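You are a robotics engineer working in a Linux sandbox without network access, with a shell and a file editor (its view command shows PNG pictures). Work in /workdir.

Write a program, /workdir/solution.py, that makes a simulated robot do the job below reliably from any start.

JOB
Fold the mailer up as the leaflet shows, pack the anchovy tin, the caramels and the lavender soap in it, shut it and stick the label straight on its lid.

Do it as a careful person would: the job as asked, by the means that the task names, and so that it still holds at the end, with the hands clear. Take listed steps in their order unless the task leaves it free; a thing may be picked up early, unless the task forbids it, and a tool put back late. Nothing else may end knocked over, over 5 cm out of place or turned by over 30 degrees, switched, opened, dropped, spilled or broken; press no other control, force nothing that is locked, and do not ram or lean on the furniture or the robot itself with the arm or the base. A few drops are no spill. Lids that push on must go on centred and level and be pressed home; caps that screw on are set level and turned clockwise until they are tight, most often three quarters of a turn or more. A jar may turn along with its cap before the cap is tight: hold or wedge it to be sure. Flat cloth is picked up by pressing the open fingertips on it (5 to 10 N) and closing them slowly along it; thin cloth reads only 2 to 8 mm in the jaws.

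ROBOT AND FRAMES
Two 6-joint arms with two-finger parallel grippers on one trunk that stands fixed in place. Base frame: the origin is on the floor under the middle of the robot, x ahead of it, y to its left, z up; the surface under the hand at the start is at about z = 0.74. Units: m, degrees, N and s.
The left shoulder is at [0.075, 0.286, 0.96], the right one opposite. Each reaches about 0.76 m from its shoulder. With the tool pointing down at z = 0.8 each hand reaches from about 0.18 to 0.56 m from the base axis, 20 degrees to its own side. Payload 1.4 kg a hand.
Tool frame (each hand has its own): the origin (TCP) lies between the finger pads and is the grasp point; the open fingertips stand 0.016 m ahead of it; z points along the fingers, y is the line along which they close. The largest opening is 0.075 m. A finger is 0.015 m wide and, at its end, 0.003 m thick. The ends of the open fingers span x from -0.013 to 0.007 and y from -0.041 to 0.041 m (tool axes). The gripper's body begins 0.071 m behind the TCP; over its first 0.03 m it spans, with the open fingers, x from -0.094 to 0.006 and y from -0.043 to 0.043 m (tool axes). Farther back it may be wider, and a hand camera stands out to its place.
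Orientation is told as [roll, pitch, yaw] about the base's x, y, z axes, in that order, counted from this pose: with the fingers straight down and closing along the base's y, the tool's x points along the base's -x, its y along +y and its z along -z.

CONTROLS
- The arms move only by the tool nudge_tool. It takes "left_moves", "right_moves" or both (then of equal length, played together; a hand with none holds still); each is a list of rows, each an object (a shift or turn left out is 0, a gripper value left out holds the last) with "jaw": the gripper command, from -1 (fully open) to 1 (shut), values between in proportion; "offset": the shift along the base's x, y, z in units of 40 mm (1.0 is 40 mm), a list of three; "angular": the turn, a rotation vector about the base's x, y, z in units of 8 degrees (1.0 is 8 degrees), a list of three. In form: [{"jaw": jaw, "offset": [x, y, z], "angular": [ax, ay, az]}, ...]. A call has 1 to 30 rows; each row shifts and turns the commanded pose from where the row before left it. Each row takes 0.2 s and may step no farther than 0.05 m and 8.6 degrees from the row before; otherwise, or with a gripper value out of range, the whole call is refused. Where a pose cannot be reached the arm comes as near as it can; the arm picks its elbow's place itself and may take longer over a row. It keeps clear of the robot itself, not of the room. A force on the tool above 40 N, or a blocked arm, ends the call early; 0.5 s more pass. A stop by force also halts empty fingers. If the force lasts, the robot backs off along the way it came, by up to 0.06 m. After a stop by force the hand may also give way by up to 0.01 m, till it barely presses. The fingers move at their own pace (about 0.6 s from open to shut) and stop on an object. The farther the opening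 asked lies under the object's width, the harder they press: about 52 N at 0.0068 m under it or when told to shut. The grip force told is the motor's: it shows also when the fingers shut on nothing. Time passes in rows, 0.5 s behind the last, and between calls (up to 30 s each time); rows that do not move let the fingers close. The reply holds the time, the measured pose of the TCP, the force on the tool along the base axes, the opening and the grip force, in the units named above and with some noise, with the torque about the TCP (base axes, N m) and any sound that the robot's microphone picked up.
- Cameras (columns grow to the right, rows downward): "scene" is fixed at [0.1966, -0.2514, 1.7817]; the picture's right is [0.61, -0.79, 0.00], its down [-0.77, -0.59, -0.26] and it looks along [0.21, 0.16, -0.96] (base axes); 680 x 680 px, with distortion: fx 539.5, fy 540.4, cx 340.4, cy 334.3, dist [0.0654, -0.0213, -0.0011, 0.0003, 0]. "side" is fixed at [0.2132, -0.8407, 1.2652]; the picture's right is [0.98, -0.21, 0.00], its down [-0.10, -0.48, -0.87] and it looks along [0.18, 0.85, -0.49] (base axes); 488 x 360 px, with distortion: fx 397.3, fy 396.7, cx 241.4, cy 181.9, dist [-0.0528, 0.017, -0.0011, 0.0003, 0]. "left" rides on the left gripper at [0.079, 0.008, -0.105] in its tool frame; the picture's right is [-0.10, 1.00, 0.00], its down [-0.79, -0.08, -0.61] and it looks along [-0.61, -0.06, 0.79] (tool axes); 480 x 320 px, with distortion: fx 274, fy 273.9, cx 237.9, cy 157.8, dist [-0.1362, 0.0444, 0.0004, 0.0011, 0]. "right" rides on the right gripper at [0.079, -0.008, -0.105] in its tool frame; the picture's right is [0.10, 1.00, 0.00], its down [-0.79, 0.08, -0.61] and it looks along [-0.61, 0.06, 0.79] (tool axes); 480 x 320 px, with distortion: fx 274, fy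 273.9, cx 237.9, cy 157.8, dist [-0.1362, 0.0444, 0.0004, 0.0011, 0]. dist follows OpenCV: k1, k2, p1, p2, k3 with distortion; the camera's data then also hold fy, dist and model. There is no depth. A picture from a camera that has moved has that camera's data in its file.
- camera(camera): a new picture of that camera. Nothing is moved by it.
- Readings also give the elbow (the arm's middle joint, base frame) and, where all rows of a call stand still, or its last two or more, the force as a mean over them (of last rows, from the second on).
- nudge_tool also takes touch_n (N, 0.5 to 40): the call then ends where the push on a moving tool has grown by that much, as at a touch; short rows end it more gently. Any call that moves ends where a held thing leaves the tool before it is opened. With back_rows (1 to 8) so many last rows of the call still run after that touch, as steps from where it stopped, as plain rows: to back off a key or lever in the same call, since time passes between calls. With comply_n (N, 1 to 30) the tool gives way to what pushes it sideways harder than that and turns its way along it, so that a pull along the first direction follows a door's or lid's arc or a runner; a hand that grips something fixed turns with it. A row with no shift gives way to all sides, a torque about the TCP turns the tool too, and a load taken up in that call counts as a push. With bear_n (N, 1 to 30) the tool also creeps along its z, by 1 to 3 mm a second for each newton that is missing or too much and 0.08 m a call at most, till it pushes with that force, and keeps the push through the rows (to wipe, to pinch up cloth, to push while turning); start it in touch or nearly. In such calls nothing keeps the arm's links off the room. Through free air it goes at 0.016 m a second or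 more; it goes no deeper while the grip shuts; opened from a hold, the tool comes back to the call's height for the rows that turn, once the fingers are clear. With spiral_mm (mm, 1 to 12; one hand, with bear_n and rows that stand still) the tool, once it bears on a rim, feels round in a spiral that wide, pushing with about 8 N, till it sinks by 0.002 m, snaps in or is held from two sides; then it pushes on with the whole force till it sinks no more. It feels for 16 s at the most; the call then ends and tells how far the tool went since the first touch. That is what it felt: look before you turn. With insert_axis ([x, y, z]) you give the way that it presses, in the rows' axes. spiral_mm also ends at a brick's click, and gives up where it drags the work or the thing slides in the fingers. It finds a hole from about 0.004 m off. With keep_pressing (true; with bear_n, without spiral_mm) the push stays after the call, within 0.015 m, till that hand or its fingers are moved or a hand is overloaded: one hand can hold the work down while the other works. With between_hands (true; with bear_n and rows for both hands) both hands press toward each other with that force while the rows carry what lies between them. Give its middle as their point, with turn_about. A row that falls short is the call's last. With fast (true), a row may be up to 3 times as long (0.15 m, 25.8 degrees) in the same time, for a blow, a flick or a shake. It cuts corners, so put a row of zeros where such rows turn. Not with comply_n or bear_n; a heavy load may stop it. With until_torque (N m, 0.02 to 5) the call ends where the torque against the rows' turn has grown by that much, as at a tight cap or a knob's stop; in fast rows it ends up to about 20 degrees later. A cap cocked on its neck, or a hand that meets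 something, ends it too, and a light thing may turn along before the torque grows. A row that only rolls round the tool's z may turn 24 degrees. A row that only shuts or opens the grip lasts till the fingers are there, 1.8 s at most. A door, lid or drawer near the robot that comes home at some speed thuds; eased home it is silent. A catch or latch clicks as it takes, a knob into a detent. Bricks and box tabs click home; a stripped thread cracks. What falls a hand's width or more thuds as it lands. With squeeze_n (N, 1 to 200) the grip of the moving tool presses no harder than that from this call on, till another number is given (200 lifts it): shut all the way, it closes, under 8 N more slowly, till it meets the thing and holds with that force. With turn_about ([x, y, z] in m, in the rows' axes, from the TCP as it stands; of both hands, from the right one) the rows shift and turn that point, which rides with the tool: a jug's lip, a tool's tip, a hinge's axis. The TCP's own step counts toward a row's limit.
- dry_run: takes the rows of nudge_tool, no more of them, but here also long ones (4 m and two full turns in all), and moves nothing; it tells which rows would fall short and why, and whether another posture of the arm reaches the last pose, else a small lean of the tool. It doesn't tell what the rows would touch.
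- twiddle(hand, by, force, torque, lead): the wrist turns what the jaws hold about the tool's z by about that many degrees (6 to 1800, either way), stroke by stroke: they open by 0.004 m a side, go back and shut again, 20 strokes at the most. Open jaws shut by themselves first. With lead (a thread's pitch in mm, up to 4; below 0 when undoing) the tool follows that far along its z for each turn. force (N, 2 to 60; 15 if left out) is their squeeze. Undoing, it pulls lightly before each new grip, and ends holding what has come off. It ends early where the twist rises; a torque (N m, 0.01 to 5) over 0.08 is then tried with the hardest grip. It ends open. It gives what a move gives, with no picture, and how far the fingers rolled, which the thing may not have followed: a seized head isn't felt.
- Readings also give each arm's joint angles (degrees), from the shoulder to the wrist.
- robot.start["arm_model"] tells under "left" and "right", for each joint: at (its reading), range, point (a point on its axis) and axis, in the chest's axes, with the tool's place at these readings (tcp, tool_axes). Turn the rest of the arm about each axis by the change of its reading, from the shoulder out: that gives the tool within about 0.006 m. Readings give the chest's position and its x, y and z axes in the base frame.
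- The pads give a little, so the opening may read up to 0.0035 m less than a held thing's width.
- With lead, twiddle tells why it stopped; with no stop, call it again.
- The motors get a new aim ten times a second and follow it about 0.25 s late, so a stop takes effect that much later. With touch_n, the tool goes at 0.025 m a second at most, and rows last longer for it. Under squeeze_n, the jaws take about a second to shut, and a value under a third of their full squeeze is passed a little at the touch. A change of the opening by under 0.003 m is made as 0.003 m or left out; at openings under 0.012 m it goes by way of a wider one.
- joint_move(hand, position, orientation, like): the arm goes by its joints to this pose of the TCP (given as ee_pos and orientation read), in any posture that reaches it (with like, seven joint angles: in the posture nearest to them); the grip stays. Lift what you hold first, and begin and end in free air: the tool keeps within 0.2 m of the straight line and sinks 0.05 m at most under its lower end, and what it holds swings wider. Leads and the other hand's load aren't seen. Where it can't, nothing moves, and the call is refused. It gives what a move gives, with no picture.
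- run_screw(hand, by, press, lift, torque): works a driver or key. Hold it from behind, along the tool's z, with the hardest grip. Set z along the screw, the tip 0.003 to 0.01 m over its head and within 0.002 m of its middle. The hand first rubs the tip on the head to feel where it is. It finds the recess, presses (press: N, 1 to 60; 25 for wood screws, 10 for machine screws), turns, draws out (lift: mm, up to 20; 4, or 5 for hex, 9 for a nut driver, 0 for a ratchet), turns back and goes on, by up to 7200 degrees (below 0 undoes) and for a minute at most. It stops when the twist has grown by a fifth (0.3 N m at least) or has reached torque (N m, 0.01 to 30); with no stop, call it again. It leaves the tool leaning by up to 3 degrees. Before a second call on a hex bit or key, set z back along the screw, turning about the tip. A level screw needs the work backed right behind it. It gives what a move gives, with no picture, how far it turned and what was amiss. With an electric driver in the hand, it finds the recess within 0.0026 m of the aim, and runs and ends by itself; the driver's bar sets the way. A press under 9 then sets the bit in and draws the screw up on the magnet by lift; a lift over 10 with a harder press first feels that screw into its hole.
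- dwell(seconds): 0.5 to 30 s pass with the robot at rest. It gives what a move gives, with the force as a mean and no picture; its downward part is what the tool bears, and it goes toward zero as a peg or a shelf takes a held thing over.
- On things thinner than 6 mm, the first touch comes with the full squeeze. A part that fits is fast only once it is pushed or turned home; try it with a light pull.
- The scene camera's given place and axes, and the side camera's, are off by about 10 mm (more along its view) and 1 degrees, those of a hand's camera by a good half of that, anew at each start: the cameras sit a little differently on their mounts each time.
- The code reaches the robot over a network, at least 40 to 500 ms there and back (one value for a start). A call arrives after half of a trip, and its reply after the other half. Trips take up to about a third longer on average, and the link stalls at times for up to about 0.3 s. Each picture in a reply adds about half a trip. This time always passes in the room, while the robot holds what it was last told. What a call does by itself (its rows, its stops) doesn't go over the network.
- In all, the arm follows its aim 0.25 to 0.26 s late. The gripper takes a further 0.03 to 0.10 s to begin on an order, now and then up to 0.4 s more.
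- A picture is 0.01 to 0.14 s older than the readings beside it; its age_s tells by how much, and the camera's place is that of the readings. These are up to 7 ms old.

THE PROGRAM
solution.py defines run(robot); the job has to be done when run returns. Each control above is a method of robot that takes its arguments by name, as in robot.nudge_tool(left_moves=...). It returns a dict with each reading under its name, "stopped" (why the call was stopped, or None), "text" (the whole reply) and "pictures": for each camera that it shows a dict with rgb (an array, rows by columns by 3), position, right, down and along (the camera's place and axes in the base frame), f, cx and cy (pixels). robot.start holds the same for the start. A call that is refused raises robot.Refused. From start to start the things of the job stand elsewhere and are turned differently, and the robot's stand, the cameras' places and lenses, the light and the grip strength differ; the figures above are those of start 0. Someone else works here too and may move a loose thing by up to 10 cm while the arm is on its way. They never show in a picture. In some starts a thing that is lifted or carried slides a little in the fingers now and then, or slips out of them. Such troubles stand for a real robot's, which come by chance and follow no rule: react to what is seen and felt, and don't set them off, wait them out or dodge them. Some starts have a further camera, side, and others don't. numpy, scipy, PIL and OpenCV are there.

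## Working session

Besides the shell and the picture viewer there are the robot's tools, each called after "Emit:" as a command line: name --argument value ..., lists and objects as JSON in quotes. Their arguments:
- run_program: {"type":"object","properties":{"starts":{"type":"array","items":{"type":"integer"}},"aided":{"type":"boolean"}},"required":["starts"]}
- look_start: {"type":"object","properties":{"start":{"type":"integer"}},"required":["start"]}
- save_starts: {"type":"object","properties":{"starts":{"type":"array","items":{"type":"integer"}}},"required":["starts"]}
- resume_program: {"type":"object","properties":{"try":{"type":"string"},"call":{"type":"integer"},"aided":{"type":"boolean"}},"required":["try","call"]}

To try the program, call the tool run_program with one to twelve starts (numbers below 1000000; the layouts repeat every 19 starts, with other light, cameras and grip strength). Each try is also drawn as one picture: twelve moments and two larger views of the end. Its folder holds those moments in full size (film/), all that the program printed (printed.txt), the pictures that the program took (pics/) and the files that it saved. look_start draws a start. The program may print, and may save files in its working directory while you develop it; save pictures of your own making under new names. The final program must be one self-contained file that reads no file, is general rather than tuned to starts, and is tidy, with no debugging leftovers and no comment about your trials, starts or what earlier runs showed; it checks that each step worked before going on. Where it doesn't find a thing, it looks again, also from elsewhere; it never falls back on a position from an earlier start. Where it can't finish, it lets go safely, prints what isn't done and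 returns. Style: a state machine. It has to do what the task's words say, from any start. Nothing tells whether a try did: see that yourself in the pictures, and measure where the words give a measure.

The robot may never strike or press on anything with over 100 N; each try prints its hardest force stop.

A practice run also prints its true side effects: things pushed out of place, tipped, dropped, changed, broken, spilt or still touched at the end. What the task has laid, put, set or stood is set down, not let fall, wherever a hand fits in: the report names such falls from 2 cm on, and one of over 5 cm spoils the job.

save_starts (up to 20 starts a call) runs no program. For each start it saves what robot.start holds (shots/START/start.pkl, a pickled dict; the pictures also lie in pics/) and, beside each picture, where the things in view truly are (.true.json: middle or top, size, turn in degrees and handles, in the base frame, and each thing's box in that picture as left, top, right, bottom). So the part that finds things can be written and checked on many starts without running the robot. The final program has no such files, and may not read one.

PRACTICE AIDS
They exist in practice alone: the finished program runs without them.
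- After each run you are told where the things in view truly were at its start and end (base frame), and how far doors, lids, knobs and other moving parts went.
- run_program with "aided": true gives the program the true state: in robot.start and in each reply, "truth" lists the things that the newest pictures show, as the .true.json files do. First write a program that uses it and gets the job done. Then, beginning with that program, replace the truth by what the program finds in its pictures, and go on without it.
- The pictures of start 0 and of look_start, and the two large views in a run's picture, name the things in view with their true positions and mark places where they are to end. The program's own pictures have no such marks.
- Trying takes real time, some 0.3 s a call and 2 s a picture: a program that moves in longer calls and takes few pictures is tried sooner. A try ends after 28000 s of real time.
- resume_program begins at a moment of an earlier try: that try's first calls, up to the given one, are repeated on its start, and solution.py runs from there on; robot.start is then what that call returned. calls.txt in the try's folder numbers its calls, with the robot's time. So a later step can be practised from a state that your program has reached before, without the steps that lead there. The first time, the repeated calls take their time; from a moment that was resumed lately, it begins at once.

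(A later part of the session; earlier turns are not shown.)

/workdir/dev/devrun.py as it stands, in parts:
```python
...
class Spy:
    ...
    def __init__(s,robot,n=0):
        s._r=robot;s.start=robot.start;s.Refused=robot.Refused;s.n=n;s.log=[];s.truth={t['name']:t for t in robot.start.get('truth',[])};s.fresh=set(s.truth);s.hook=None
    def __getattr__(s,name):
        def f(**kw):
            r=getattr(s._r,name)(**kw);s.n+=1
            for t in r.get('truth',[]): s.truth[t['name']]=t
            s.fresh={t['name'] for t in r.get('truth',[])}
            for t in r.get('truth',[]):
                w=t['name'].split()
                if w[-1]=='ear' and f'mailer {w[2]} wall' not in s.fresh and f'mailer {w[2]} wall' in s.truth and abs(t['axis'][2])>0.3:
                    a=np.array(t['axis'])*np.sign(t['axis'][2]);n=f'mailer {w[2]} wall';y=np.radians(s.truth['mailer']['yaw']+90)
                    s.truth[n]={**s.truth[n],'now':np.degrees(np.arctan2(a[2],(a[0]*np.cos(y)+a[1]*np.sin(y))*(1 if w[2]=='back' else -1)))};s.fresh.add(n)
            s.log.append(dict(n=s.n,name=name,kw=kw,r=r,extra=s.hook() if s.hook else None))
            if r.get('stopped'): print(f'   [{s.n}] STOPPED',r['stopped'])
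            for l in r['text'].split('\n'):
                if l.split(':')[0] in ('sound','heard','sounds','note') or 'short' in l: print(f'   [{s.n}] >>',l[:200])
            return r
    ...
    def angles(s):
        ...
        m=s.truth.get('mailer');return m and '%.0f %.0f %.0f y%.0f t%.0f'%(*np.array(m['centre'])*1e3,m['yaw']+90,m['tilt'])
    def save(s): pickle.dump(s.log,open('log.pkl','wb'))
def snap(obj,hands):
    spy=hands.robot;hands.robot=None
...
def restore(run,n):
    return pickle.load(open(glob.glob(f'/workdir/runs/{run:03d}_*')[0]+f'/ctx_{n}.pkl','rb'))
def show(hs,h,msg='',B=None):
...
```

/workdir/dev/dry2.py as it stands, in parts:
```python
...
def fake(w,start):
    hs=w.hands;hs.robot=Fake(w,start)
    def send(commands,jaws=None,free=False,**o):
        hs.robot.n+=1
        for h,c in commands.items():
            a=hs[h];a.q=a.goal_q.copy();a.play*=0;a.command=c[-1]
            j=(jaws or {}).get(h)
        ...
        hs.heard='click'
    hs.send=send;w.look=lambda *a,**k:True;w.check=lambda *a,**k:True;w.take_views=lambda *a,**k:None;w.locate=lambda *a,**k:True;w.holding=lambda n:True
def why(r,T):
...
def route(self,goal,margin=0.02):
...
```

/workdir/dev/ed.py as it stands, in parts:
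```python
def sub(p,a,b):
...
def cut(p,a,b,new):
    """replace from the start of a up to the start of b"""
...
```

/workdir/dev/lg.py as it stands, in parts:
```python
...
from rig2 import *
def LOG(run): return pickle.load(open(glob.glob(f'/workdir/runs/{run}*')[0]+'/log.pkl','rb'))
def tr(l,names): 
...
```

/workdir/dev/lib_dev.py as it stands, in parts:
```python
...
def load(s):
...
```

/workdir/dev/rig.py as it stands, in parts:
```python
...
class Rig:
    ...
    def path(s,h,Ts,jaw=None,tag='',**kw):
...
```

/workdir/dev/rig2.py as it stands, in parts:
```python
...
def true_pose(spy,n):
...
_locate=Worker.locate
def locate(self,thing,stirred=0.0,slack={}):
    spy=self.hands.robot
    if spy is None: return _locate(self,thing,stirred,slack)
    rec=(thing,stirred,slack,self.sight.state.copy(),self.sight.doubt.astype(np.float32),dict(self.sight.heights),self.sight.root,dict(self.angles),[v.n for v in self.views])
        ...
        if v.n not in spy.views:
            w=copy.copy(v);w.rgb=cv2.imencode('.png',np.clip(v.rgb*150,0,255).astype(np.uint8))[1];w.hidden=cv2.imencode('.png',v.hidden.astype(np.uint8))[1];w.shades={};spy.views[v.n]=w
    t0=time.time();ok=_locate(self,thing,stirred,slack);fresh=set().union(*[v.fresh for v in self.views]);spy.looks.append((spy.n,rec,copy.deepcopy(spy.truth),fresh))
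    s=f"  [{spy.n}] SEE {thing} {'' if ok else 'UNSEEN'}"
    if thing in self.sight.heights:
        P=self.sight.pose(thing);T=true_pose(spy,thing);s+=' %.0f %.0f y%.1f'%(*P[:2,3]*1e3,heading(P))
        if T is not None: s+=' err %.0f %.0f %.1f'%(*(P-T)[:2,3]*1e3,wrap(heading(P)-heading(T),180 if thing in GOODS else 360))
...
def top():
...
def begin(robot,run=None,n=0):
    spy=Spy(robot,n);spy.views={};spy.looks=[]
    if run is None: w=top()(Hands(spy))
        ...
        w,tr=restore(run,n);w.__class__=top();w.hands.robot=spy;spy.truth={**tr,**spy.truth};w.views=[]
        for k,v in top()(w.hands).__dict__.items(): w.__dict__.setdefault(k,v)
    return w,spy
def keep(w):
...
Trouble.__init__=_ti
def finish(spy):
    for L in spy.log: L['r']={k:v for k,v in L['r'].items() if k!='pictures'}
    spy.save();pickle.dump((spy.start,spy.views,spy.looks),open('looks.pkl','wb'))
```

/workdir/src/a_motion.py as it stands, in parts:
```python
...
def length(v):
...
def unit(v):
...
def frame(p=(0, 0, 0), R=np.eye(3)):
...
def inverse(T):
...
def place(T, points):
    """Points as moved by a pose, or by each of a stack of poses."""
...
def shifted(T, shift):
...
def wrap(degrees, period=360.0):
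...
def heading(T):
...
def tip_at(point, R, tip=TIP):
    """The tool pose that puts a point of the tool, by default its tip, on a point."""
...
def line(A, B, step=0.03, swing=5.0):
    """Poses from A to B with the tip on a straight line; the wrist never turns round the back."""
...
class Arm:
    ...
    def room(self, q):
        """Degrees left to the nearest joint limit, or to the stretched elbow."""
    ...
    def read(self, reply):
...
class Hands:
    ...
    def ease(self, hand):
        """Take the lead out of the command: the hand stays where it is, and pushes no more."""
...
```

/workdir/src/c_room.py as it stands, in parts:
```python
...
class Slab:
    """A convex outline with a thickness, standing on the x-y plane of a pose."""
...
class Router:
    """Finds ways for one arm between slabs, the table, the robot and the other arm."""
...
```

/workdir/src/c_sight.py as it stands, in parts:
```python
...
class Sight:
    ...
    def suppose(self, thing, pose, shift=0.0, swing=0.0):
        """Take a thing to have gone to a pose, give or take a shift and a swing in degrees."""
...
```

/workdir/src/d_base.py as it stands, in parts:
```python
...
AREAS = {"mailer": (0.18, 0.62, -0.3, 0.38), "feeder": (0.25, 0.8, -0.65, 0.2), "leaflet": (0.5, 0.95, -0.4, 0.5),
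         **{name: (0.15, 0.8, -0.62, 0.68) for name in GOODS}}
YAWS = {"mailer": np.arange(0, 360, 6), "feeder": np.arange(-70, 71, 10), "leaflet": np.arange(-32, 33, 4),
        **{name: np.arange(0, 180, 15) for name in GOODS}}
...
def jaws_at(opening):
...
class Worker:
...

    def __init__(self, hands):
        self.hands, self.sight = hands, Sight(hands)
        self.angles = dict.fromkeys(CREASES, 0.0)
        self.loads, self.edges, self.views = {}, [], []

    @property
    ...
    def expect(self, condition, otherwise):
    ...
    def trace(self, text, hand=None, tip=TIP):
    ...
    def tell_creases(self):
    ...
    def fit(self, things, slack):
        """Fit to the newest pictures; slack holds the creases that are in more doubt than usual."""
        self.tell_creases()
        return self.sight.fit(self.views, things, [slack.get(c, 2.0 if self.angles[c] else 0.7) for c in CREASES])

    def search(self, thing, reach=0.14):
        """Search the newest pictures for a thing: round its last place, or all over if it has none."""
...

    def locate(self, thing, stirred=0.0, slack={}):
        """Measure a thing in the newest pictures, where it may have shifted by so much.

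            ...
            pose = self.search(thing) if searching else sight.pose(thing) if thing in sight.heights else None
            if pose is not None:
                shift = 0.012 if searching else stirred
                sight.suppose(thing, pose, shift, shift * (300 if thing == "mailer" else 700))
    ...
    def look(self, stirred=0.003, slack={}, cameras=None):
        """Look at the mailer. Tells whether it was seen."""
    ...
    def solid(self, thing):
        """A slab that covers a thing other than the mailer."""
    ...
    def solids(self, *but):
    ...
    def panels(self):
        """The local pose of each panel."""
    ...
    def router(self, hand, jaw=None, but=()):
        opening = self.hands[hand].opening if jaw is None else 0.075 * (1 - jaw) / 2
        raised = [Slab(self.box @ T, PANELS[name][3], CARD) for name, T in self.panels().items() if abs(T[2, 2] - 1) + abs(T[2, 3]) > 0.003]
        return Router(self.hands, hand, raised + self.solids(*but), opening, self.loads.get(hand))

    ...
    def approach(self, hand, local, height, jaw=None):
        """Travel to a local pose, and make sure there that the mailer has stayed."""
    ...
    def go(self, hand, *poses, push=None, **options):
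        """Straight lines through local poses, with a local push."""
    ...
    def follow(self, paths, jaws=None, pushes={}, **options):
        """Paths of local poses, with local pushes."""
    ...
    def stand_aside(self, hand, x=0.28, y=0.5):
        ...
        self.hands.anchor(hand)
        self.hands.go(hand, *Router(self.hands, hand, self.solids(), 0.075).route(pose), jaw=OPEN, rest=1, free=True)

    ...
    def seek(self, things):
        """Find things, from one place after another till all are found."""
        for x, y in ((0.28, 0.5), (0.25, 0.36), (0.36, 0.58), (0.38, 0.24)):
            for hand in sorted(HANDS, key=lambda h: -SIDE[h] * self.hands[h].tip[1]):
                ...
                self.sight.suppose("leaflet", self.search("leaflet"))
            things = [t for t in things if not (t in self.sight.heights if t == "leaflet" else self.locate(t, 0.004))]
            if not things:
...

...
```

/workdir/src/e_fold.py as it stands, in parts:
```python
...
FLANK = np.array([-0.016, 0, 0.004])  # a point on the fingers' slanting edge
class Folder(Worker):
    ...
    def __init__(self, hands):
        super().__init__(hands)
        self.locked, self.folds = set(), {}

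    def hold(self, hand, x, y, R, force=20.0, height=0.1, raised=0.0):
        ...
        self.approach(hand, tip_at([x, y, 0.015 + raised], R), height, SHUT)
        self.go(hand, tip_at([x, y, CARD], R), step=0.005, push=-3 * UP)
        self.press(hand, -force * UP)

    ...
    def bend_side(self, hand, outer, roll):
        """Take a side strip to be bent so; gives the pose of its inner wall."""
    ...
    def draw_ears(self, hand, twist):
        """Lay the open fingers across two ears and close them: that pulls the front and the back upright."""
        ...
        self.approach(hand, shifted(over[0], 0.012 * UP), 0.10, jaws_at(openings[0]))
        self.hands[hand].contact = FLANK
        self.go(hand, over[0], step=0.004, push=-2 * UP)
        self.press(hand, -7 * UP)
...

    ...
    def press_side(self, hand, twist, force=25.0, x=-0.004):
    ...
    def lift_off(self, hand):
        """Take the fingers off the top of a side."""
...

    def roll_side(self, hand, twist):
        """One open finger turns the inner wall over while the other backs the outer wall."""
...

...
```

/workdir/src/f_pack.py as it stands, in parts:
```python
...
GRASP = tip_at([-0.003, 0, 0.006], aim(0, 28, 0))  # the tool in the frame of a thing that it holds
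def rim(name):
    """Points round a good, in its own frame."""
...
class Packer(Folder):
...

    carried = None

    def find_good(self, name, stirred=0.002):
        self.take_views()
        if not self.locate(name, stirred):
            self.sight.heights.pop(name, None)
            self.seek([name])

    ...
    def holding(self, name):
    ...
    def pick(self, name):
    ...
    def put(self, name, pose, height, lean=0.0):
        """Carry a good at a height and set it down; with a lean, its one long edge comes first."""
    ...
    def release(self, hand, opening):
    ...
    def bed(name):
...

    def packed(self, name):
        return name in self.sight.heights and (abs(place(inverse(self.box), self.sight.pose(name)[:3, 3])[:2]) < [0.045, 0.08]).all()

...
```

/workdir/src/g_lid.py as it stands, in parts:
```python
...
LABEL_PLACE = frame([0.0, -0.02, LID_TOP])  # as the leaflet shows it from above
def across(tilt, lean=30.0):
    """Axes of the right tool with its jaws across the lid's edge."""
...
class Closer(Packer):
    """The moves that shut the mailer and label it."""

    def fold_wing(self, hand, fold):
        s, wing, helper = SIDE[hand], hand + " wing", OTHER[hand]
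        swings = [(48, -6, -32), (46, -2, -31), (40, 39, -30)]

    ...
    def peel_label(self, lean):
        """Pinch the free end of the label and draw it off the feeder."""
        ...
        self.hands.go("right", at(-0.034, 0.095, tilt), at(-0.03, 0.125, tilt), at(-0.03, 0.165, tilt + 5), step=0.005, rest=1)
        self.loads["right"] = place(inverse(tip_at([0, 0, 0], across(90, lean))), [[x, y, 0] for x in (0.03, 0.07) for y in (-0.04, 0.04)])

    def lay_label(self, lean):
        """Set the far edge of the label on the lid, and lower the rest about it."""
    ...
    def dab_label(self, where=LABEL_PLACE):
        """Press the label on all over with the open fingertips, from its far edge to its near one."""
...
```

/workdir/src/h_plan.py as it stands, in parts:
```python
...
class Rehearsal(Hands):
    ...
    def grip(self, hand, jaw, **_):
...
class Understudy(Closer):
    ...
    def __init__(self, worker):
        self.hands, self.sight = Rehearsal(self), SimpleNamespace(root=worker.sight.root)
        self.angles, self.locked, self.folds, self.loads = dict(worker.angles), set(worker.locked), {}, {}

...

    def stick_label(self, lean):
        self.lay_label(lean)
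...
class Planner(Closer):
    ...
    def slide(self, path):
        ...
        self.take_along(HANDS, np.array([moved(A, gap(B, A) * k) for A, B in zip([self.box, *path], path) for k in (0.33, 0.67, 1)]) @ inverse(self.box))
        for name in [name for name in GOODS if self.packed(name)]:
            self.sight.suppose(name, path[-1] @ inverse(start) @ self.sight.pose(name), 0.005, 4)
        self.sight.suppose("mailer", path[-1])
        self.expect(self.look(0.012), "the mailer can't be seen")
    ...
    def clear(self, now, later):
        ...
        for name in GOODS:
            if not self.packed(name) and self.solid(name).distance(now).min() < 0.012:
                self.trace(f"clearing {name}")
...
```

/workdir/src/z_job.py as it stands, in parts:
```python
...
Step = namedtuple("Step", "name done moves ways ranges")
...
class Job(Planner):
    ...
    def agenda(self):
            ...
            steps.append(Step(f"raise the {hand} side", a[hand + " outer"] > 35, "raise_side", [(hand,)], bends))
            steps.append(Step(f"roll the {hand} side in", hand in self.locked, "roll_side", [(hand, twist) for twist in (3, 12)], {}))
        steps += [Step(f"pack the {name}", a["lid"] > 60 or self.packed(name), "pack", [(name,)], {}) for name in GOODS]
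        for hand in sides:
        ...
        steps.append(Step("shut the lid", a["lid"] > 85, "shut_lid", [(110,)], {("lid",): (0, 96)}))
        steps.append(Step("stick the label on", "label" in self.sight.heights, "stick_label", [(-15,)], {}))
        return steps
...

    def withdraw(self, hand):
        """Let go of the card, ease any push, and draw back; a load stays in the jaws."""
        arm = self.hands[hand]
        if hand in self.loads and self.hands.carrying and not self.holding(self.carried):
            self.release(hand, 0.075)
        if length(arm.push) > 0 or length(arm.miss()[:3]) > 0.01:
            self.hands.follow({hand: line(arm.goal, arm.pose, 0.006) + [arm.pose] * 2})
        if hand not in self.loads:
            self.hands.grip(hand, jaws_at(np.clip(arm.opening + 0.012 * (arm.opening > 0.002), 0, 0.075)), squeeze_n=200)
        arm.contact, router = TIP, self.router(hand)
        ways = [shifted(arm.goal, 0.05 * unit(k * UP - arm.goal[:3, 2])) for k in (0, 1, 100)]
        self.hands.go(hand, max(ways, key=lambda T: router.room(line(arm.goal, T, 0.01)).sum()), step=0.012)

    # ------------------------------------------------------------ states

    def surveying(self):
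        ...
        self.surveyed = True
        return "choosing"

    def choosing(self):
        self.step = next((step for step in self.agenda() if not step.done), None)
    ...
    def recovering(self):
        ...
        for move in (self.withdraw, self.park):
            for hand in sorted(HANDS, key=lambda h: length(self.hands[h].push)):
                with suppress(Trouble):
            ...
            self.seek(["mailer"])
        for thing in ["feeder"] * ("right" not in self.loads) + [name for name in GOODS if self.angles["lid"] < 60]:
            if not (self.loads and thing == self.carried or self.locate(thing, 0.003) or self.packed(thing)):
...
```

```bash
cd /workdir/dev; python - <<'E'
from ed import *
# ---- base: search anywhere
cut('d_base.py','    def search(self, thing, reach=0.14):','        self.tell_creases()\n        pose, match','''    def search(self, thing, near=False):
        """Search the newest pictures for a thing: near its last place, or all over."""
        area, yaws, height = AREAS.get(thing), YAWS.get(thing), TABLE
        if near:
            x, y, height = self.sight.pose(thing)[:3, 3]
            area = (x - 0.14, x + 0.14, y - 0.14, y + 0.14)
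            yaws = heading(self.sight.pose(thing)) + np.arange(-60, 61, 6) if thing in ("mailer", "label") else yaws
''')
cut('d_base.py','    def locate(self, thing, stirred=0.0, slack={}):','            if pose is not None:\n                shift','''    def locate(self, thing, stirred=0.0, slack={}, anywhere=False):
        """Measure a thing in the newest pictures, where it may have shifted by so much.

        Gives the share of its edges that agree, or 0 if it wasn't seen.
        """
        sight, tries = self.sight, []
        for searching in (False, True):
            kept, known = (sight.state.copy(), sight.doubt.copy(), dict(sight.heights)), thing in sight.heights
            pose = self.search(thing, known and not anywhere) if searching else sight.pose(thing) if known else None
''')
sub('d_base.py','''        for x, y in ((0.28, 0.5), (0.25, 0.36), (0.36, 0.58), (0.38, 0.24)):''','''        for x, y in ((0.28, 0.5), (0.26, 0.34), (0.24, 0.57), (0.37, 0.24)):''')
sub('d_base.py','''else self.locate(t, 0.004))]''','''else self.locate(t, 0.004, anywhere=True))]''')
sub('d_base.py','''        self.hands.go(hand, *Router(self.hands, hand, self.solids(), 0.075).route(pose), jaw=OPEN, rest=1, free=True)''',
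 '''        jaw = None if hand in self.loads else OPEN
        self.hands.go(hand, *self.router(hand, jaw).route(pose), jaw=jaw, rest=1, free=True)''')
sub('d_base.py','''        raised = [Slab(self.box @ T, PANELS[name][3], CARD) for name, T in self.panels().items() if abs(T[2, 2] - 1) + abs(T[2, 3]) > 0.003]
''','''        raised = [Slab(self.box @ T, PANELS[name][3], CARD) for name, T in self.panels().items() if abs(T[2, 2] - 1) + abs(T[2, 3]) > 0.003]
''')
# ---- folding
sub('e_fold.py','''        self.locked, self.folds = set(), {}
''','''        self.rolled, self.folds, self.holder = set(), {}, None

    @property
    def locked(self):
        """The sides that were rolled in and have stayed up."""
        return {side for side in self.rolled if self.angles[side + " outer"] > 75}
''')
sub('e_fold.py','''        self.go(hand, tip_at([x, y, CARD], R), step=0.005, push=-3 * UP)
''','''        self.holder = hand
        self.go(hand, tip_at([x, y, CARD], R), step=0.005, push=-3 * UP)
''')
sub('e_fold.py','''        self.hands[hand].contact = FLANK
        self.go(hand, over[0]''','''        self.hands[hand].contact, self.holder = FLANK, hand
        self.go(hand, over[0]''')
sub('e_fold.py','''        self.hands[hand].contact = FLANK
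        self.go(hand, self.on_side''','''        self.hands[hand].contact, self.holder = FLANK, hand
        self.go(hand, self.on_side''')
cut('e_fold.py','    def roll_side(self, hand, twist):',None,'''    def roll_side(self, hand, twist, firmness):
        """One open finger turns the inner wall over while the other backs the outer wall.

        The finger pushes close to the narrow top, so that this bends too far rather than too little:
        the tabs then scrape over the floor and spring into their slots.
        """
        s, helper = SIDE[hand], OTHER[hand]
        # For each stop: the place of each fingertip outward and up (mm), and the push outward and up (N).
        stops = [[172, 64, 211, 25, 0, 0], [150, 76, 189, 37, -0.7, 0.3], [122, 85, 161, 46, -1.2, 0.1], [92, 85, 131, 46, -2.2, -1.2],
                 [86, 80, 116, 50, -2.5, -2.6], [84, 73, 102, 55, -2.8, -5 * firmness], [84, 64, 100, 53, -2.8, -6.5 * firmness],
                 [83, 54, 100, 48, -2.2, -5.5 * firmness], [78, 41, 100, 38, -1, -3], [72, 26, 101, 26, 0, -2], [68, 14, 101, 14, 0, -1]]

        def station(stop):
            lead, trail = np.array([[-8, s * stop[0], stop[1]], [-8, s * stop[2], stop[3]]]) / 1000
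            R = rx(-s * np.degrees(np.arctan2(stop[1] - stop[3], stop[2] - stop[0]))) @ aim(0, 24, 0)
            return tip_at((lead + trail) / 2, R), jaws_at(min(0.075, length(lead - trail))), [0, s * stop[4], stop[5]]

        self.rolled.discard(hand)
        if helper in self.locked:
            self.press_side(helper, twist, 20)
        else:
            self.draw_ears(helper, twist)
        first = station(stops[0])[0]
        self.approach(hand, shifted(first, [0, s * 0.035, 0.02]), 0.05, OPEN)
        self.go(hand, first, rest=1, free=True)
        self.hands.heard = ""
        for last, stop in zip(stops, stops[1:]):
            poses, jaws, pushes = zip(*[station(k) for k in np.linspace(last, stop, 5)[1:]])
            self.follow({hand: poses}, {hand: jaws}, {hand: pushes}, squeeze_n=25)
            self.trace(f"rolled {stop[:4]} {self.hands[hand].opening}", hand)
        if self.lock_side(hand):
            self.rolled.add(hand)
        self.bend_side(hand, *(90, 180) if hand in self.rolled else (52, 100))
        if "click" in self.hands.heard:
            self.press_side(hand, 10, 18)
            self.lift_off(hand)
        self.lift_off(helper)

    def lock_side(self, hand):
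        """Pinch the foot of the double wall till its tabs click; if they don't, let the pads slide down it.

        Tells whether the wall has closed.
        """
        arm = self.hands[hand]

        def astride(z, y=0.095):
            return tip_at([-0.008, SIDE[hand] * y, z], aim(0, 24, 0))

        def clicked():
            return "click" in self.hands.heard

        for _ in range(4):
            self.go(hand, astride(0.013), step=0.002, jaw=SHUT, rest=4, squeeze_n=200)
            self.trace(f"pinched {arm.opening}", hand)
            opening = arm.opening
            if clicked() or opening < 0.0115:
                break
            self.go(hand, astride(0.014, 0.0985 - opening / 2), step=0.003, jaw=jaws_at(opening + 0.006), rest=2)
        for nip in (0.0085, 0.007) if opening < 0.0115 else ():
            self.hands.grip(hand, jaws_at(0.016))
            if clicked():
                break
            self.go(hand, astride(0.036), step=0.006, rest=1)
            self.hands.grip(hand, jaws_at(nip))
            for push, z in zip((6, 10, 14, 17), np.linspace(0.03, 0.016, 4)):
                self.go(hand, astride(z), step=0.002, push=-push * UP, rest=1)
                self.trace(f"slid {push} {arm.opening}", hand)
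                if clicked() or arm.tip[2] < TABLE + 0.016:
                    break
            self.go(hand, astride(max(arm.tip[2] - TABLE, 0.014)), rest=2)
        self.hands.grip(hand, jaws_at(0.035))
        self.go(hand, shifted(astride(0.085), [-0.012, -SIDE[hand] * 0.003, 0]))
        return clicked() or opening < 0.0115
''')
# ---- goods
sub('f_pack.py','''    carried = None

''','''    def __init__(self, hands):
        super().__init__(hands)
        self.carried, self.stowed = None, set()

''')
cut('f_pack.py','    def packed(self, name):',None,'''    def inside(self, name):
        return name in self.sight.heights and (abs(place(inverse(self.box) @ self.sight.pose(name), rim(name))[:, :2]) < [0.064, 0.096]).all()

    def pack(self, name):
        hand = GOODS[name]["hand"]
        if hand not in self.loads:
            self.find_good(name)
        if not self.inside(name):
            if hand not in self.loads:
                self.pick(name)
            self.approach(hand, self.bed(name) @ shifted(GRASP, 0.085 * UP), 0.095)
            self.put(name, self.box @ self.bed(name), 0.0, GOODS[name]["lean"])
            self.find_good(name, 0.004)
        self.expect(self.inside(name), f"the {name} doesn't lie in the mailer")
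        self.stowed.add(name)
        del self.sight.heights[name]
''')
# ---- label
sub('g_lid.py','''    """The moves that shut the mailer and label it."""

''','''    """The moves that shut the mailer and label it."""

    peeled = labelled = False

''')
sub('g_lid.py','''        self.loads["right"] = place(inverse(tip_at''','''        self.peeled = True
        self.loads["right"] = place(inverse(tip_at''')
open('/workdir/src/g_lid.py','a').write('''
    def find_label(self):
        """The local pose of the label, if it lies on the lid."""
        self.look(0.002)
        self.sight.suppose("label", self.box @ LABEL_PLACE)
        where = inverse(self.box) @ self.sight.pose("label") if self.locate("label", 0.004) else None
        del self.sight.heights["label"]
        return where if where is not None and length(where[:2, 3]) < 0.06 else None

    def stick_label(self, lean):
        where = self.find_label() if self.peeled and "right" not in self.loads else None
        if where is None:
            if "right" not in self.loads:
                self.peel_label(lean)
            self.lay_label(lean)
            self.go("right", LABEL_PLACE @ tip_at([-0.06, 0, 0.06], across(30, lean)), rest=1, free=True)
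            where = self.find_label()
        self.expect(where is not None, "the label isn't on the lid")
        self.dab_label(frame(where[:3, 3], rz(wrap(heading(where), 90))))
        self.labelled = True
''')
# ---- planner
sub('h_plan.py','''        self.angles, self.locked, self.folds, self.loads = dict(worker.angles), set(worker.locked), {}, {}''','''        self.angles, self.rolled, self.folds, self.loads = dict(worker.angles), set(worker.rolled), {}, {}''')
sub('h_plan.py','''        for name in [name for name in GOODS if self.packed(name)]:
            self.sight.suppose(name, path[-1] @ inverse(start) @ self.sight.pose(name), 0.005, 4)
''','')
sub('h_plan.py','''            if not self.packed(name) and self.solid(name)''','''            if name in self.sight.heights and not self.inside(name) and self.solid(name)''')
# ---- job
sub('z_job.py','''            steps.append(Step(f"roll the {hand} side in", hand in self.locked, "roll_side", [(hand, twist) for twist in (3, 12)], {}))''',
'''            firmness = 0.7 + 0.3 * np.clip(self.attempts[f"roll the {hand} side in"], 1, 3)
            steps.append(Step(f"roll the {hand} side in", hand in self.locked, "roll_side", [(hand, twist, firmness) for twist in (3, 12)],
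                              {**bends, (hand + " top", hand + " inner"): (0, 92)}))''')
sub('z_job.py','''a["lid"] > 60 or self.packed(name), "pack"''','''name in self.stowed, "pack"''')
sub('z_job.py','''"label" in self.sight.heights, "stick_label"''','''self.labelled, "stick_label"''')
cut('z_job.py','    def stick_label(self, lean):','    # ------------------------------------------------------------ states','''    def withdraw(self, hand):
        """Ease any push, let go of the card, and draw back; a load stays in the jaws."""
        arm = self.hands[hand]
        if hand in self.loads and self.hands.carrying and not self.holding(self.carried):
            self.release(hand, 0.075)
        self.hands.ease(hand)
        if hand not in self.loads and arm.opening > 0.0015:
            self.hands.grip(hand, jaws_at(min(arm.opening + 0.02, 0.075)), squeeze_n=200)
        arm.contact, router = TIP, self.router(hand)
        if arm.tip[2] < TABLE + 0.14:
            ways = [shifted(arm.goal, 0.07 * unit(k * UP - arm.goal[:3, 2])) for k in (0, 1, 100)]
            self.hands.go(hand, max(ways, key=lambda T: router.room(line(arm.goal, T, 0.01)).sum()), step=0.012)

''')
sub('z_job.py','''sorted(HANDS, key=lambda h: length(self.hands[h].push)):''','''sorted(HANDS, key=lambda h: h == self.holder):''')
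cut('z_job.py','''        for thing in ["feeder"] *''','''        return "choosing"

    def finishing''','''        loose = [name for name in GOODS if name not in self.stowed and not (self.hands.carrying and name == self.carried)]
        lost = [thing for thing in ["feeder"] * (not self.peeled) + loose if not self.locate(thing, 0.003)]
        if lost:
            self.seek(lost)
''')
sub('f_pack.py','''        if not self.locate(name, stirred):
            self.sight.heights.pop(name, None)
            self.seek([name])''','''        if not self.locate(name, stirred):
            self.seek([name])''')
E
python - <<'E'
import re
p='/workdir/dev/devrun.py';s=open(p).read()
s=s.replace("s.log.append(dict(n=s.n,name=name,kw=kw,r=r,extra=s.hook() if s.hook else None))",
 "pickle.dump(dict(n=s.n,name=name,kw=kw,r={k:v for k,v in r.items() if k!='pictures'}),s.log);s.log.flush()")
s=s.replace("s.log=[];","s.log=open('log.pkl','wb');")
s=s.replace("    def save(s): pickle.dump(s.log,open('log.pkl','wb'))\n","")
s=s.replace("glob.glob(f'/workdir/runs/{run:03d}_*')[0]","glob.glob(f'/workdir/runs/{run}')[0]")
s+='''
def stream(path):
    out=[];f=open(path,'rb')
    while True:
        try: out.append(pickle.load(f))
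        except EOFError: break
    return out[0] if len(out)==1 and isinstance(out[0],list) else out
'''
open(p,'w').write(s)
p='/workdir/dev/rig2.py';s=open(p).read()
s=s.replace("def locate(self,thing,stirred=0.0,slack={}):","def locate(self,thing,stirred=0.0,slack={},anywhere=False):").replace("_locate(self,thing,stirred,slack)","_locate(self,thing,stirred,slack,anywhere)")
s=s.replace("w.shades={};spy.views[v.n]=w","w.shades={};spy.views[v.n]=1;pickle.dump(('view',v.n,w),spy.looks)")
s=s.replace("spy.looks.append((spy.n,rec,copy.deepcopy(spy.truth),fresh))","pickle.dump(('look',spy.n,rec,spy.truth,fresh),spy.looks);spy.looks.flush()")
s=s.replace("spy.views={};spy.looks=[]","spy.views={};spy.looks=open('looks.pkl','wb');pickle.dump(('start',robot.start),spy.looks);sys.stdout=open('trace.txt','w',buffering=1)")
s=s[:s.index("def finish(spy):")]+'''def finish(spy):
    import resource
    print('cpu %.0fs mem %dMB'%(time.process_time(),resource.getrusage(0).ru_maxrss/1024));sys.stdout.flush();sys.stdout=sys.__stdout__
'''
s=s.replace("        for k,v in top()(w.hands).__dict__.items(): w.__dict__.setdefault(k,v)\n","        if 'locked' in w.__dict__: w.rolled=w.__dict__.pop('locked')\n        for k,v in top()(w.hands).__dict__.items(): w.__dict__.setdefault(k,v)\n")
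s=s.replace("T=true_pose(spy,thing)","T=true_pose(spy,thing) if thing!='feeder' or not getattr(self,'peeled',0) else None")
open(p,'w').write(s)
p='/workdir/dev/lg.py';s=open(p).read()
s=s.replace("pickle.load(open(glob.glob(f'/workdir/runs/{run}*')[0]+'/log.pkl','rb'))","stream(glob.glob(f'/workdir/runs/{run}*')[0]+'/log.pkl')")
open(p,'w').write(s)
p='/workdir/dev/dry2.py';s=open(p).read()
s=s.replace("w.holding=lambda n:True","w.holding=lambda n:True;w.find_label=lambda:LABEL_PLACE")
open(p,'w').write(s)
E
head -3 /workdir/dev/devrun.py; grep -n "OMP\|setNumThreads" /workdir/dev/*.py | head -3; OMP_NUM_THREADS=1 python dry2.py 5 0
```

```text
"""Development harness: loads src/*.py into one namespace, logs calls, snapshots for resuming."""
import glob, pickle, sys, types, os, numpy as np
def load_src():
L5 [388.5 -56.9] -12: <[380.   0.] 0 in 5> clr-a drag clr-c drag w b b f e e e e s s s s p p p w w t l l 668 calls 31s
L0 [417.2 -56.7] 1: <[380.  90.] 0 in 9> clr-a drag clr-c drag w b b f e e e e s s s s p p p w w t13 <[380.  30.] -8 in 5> l l 692 calls 30s
```

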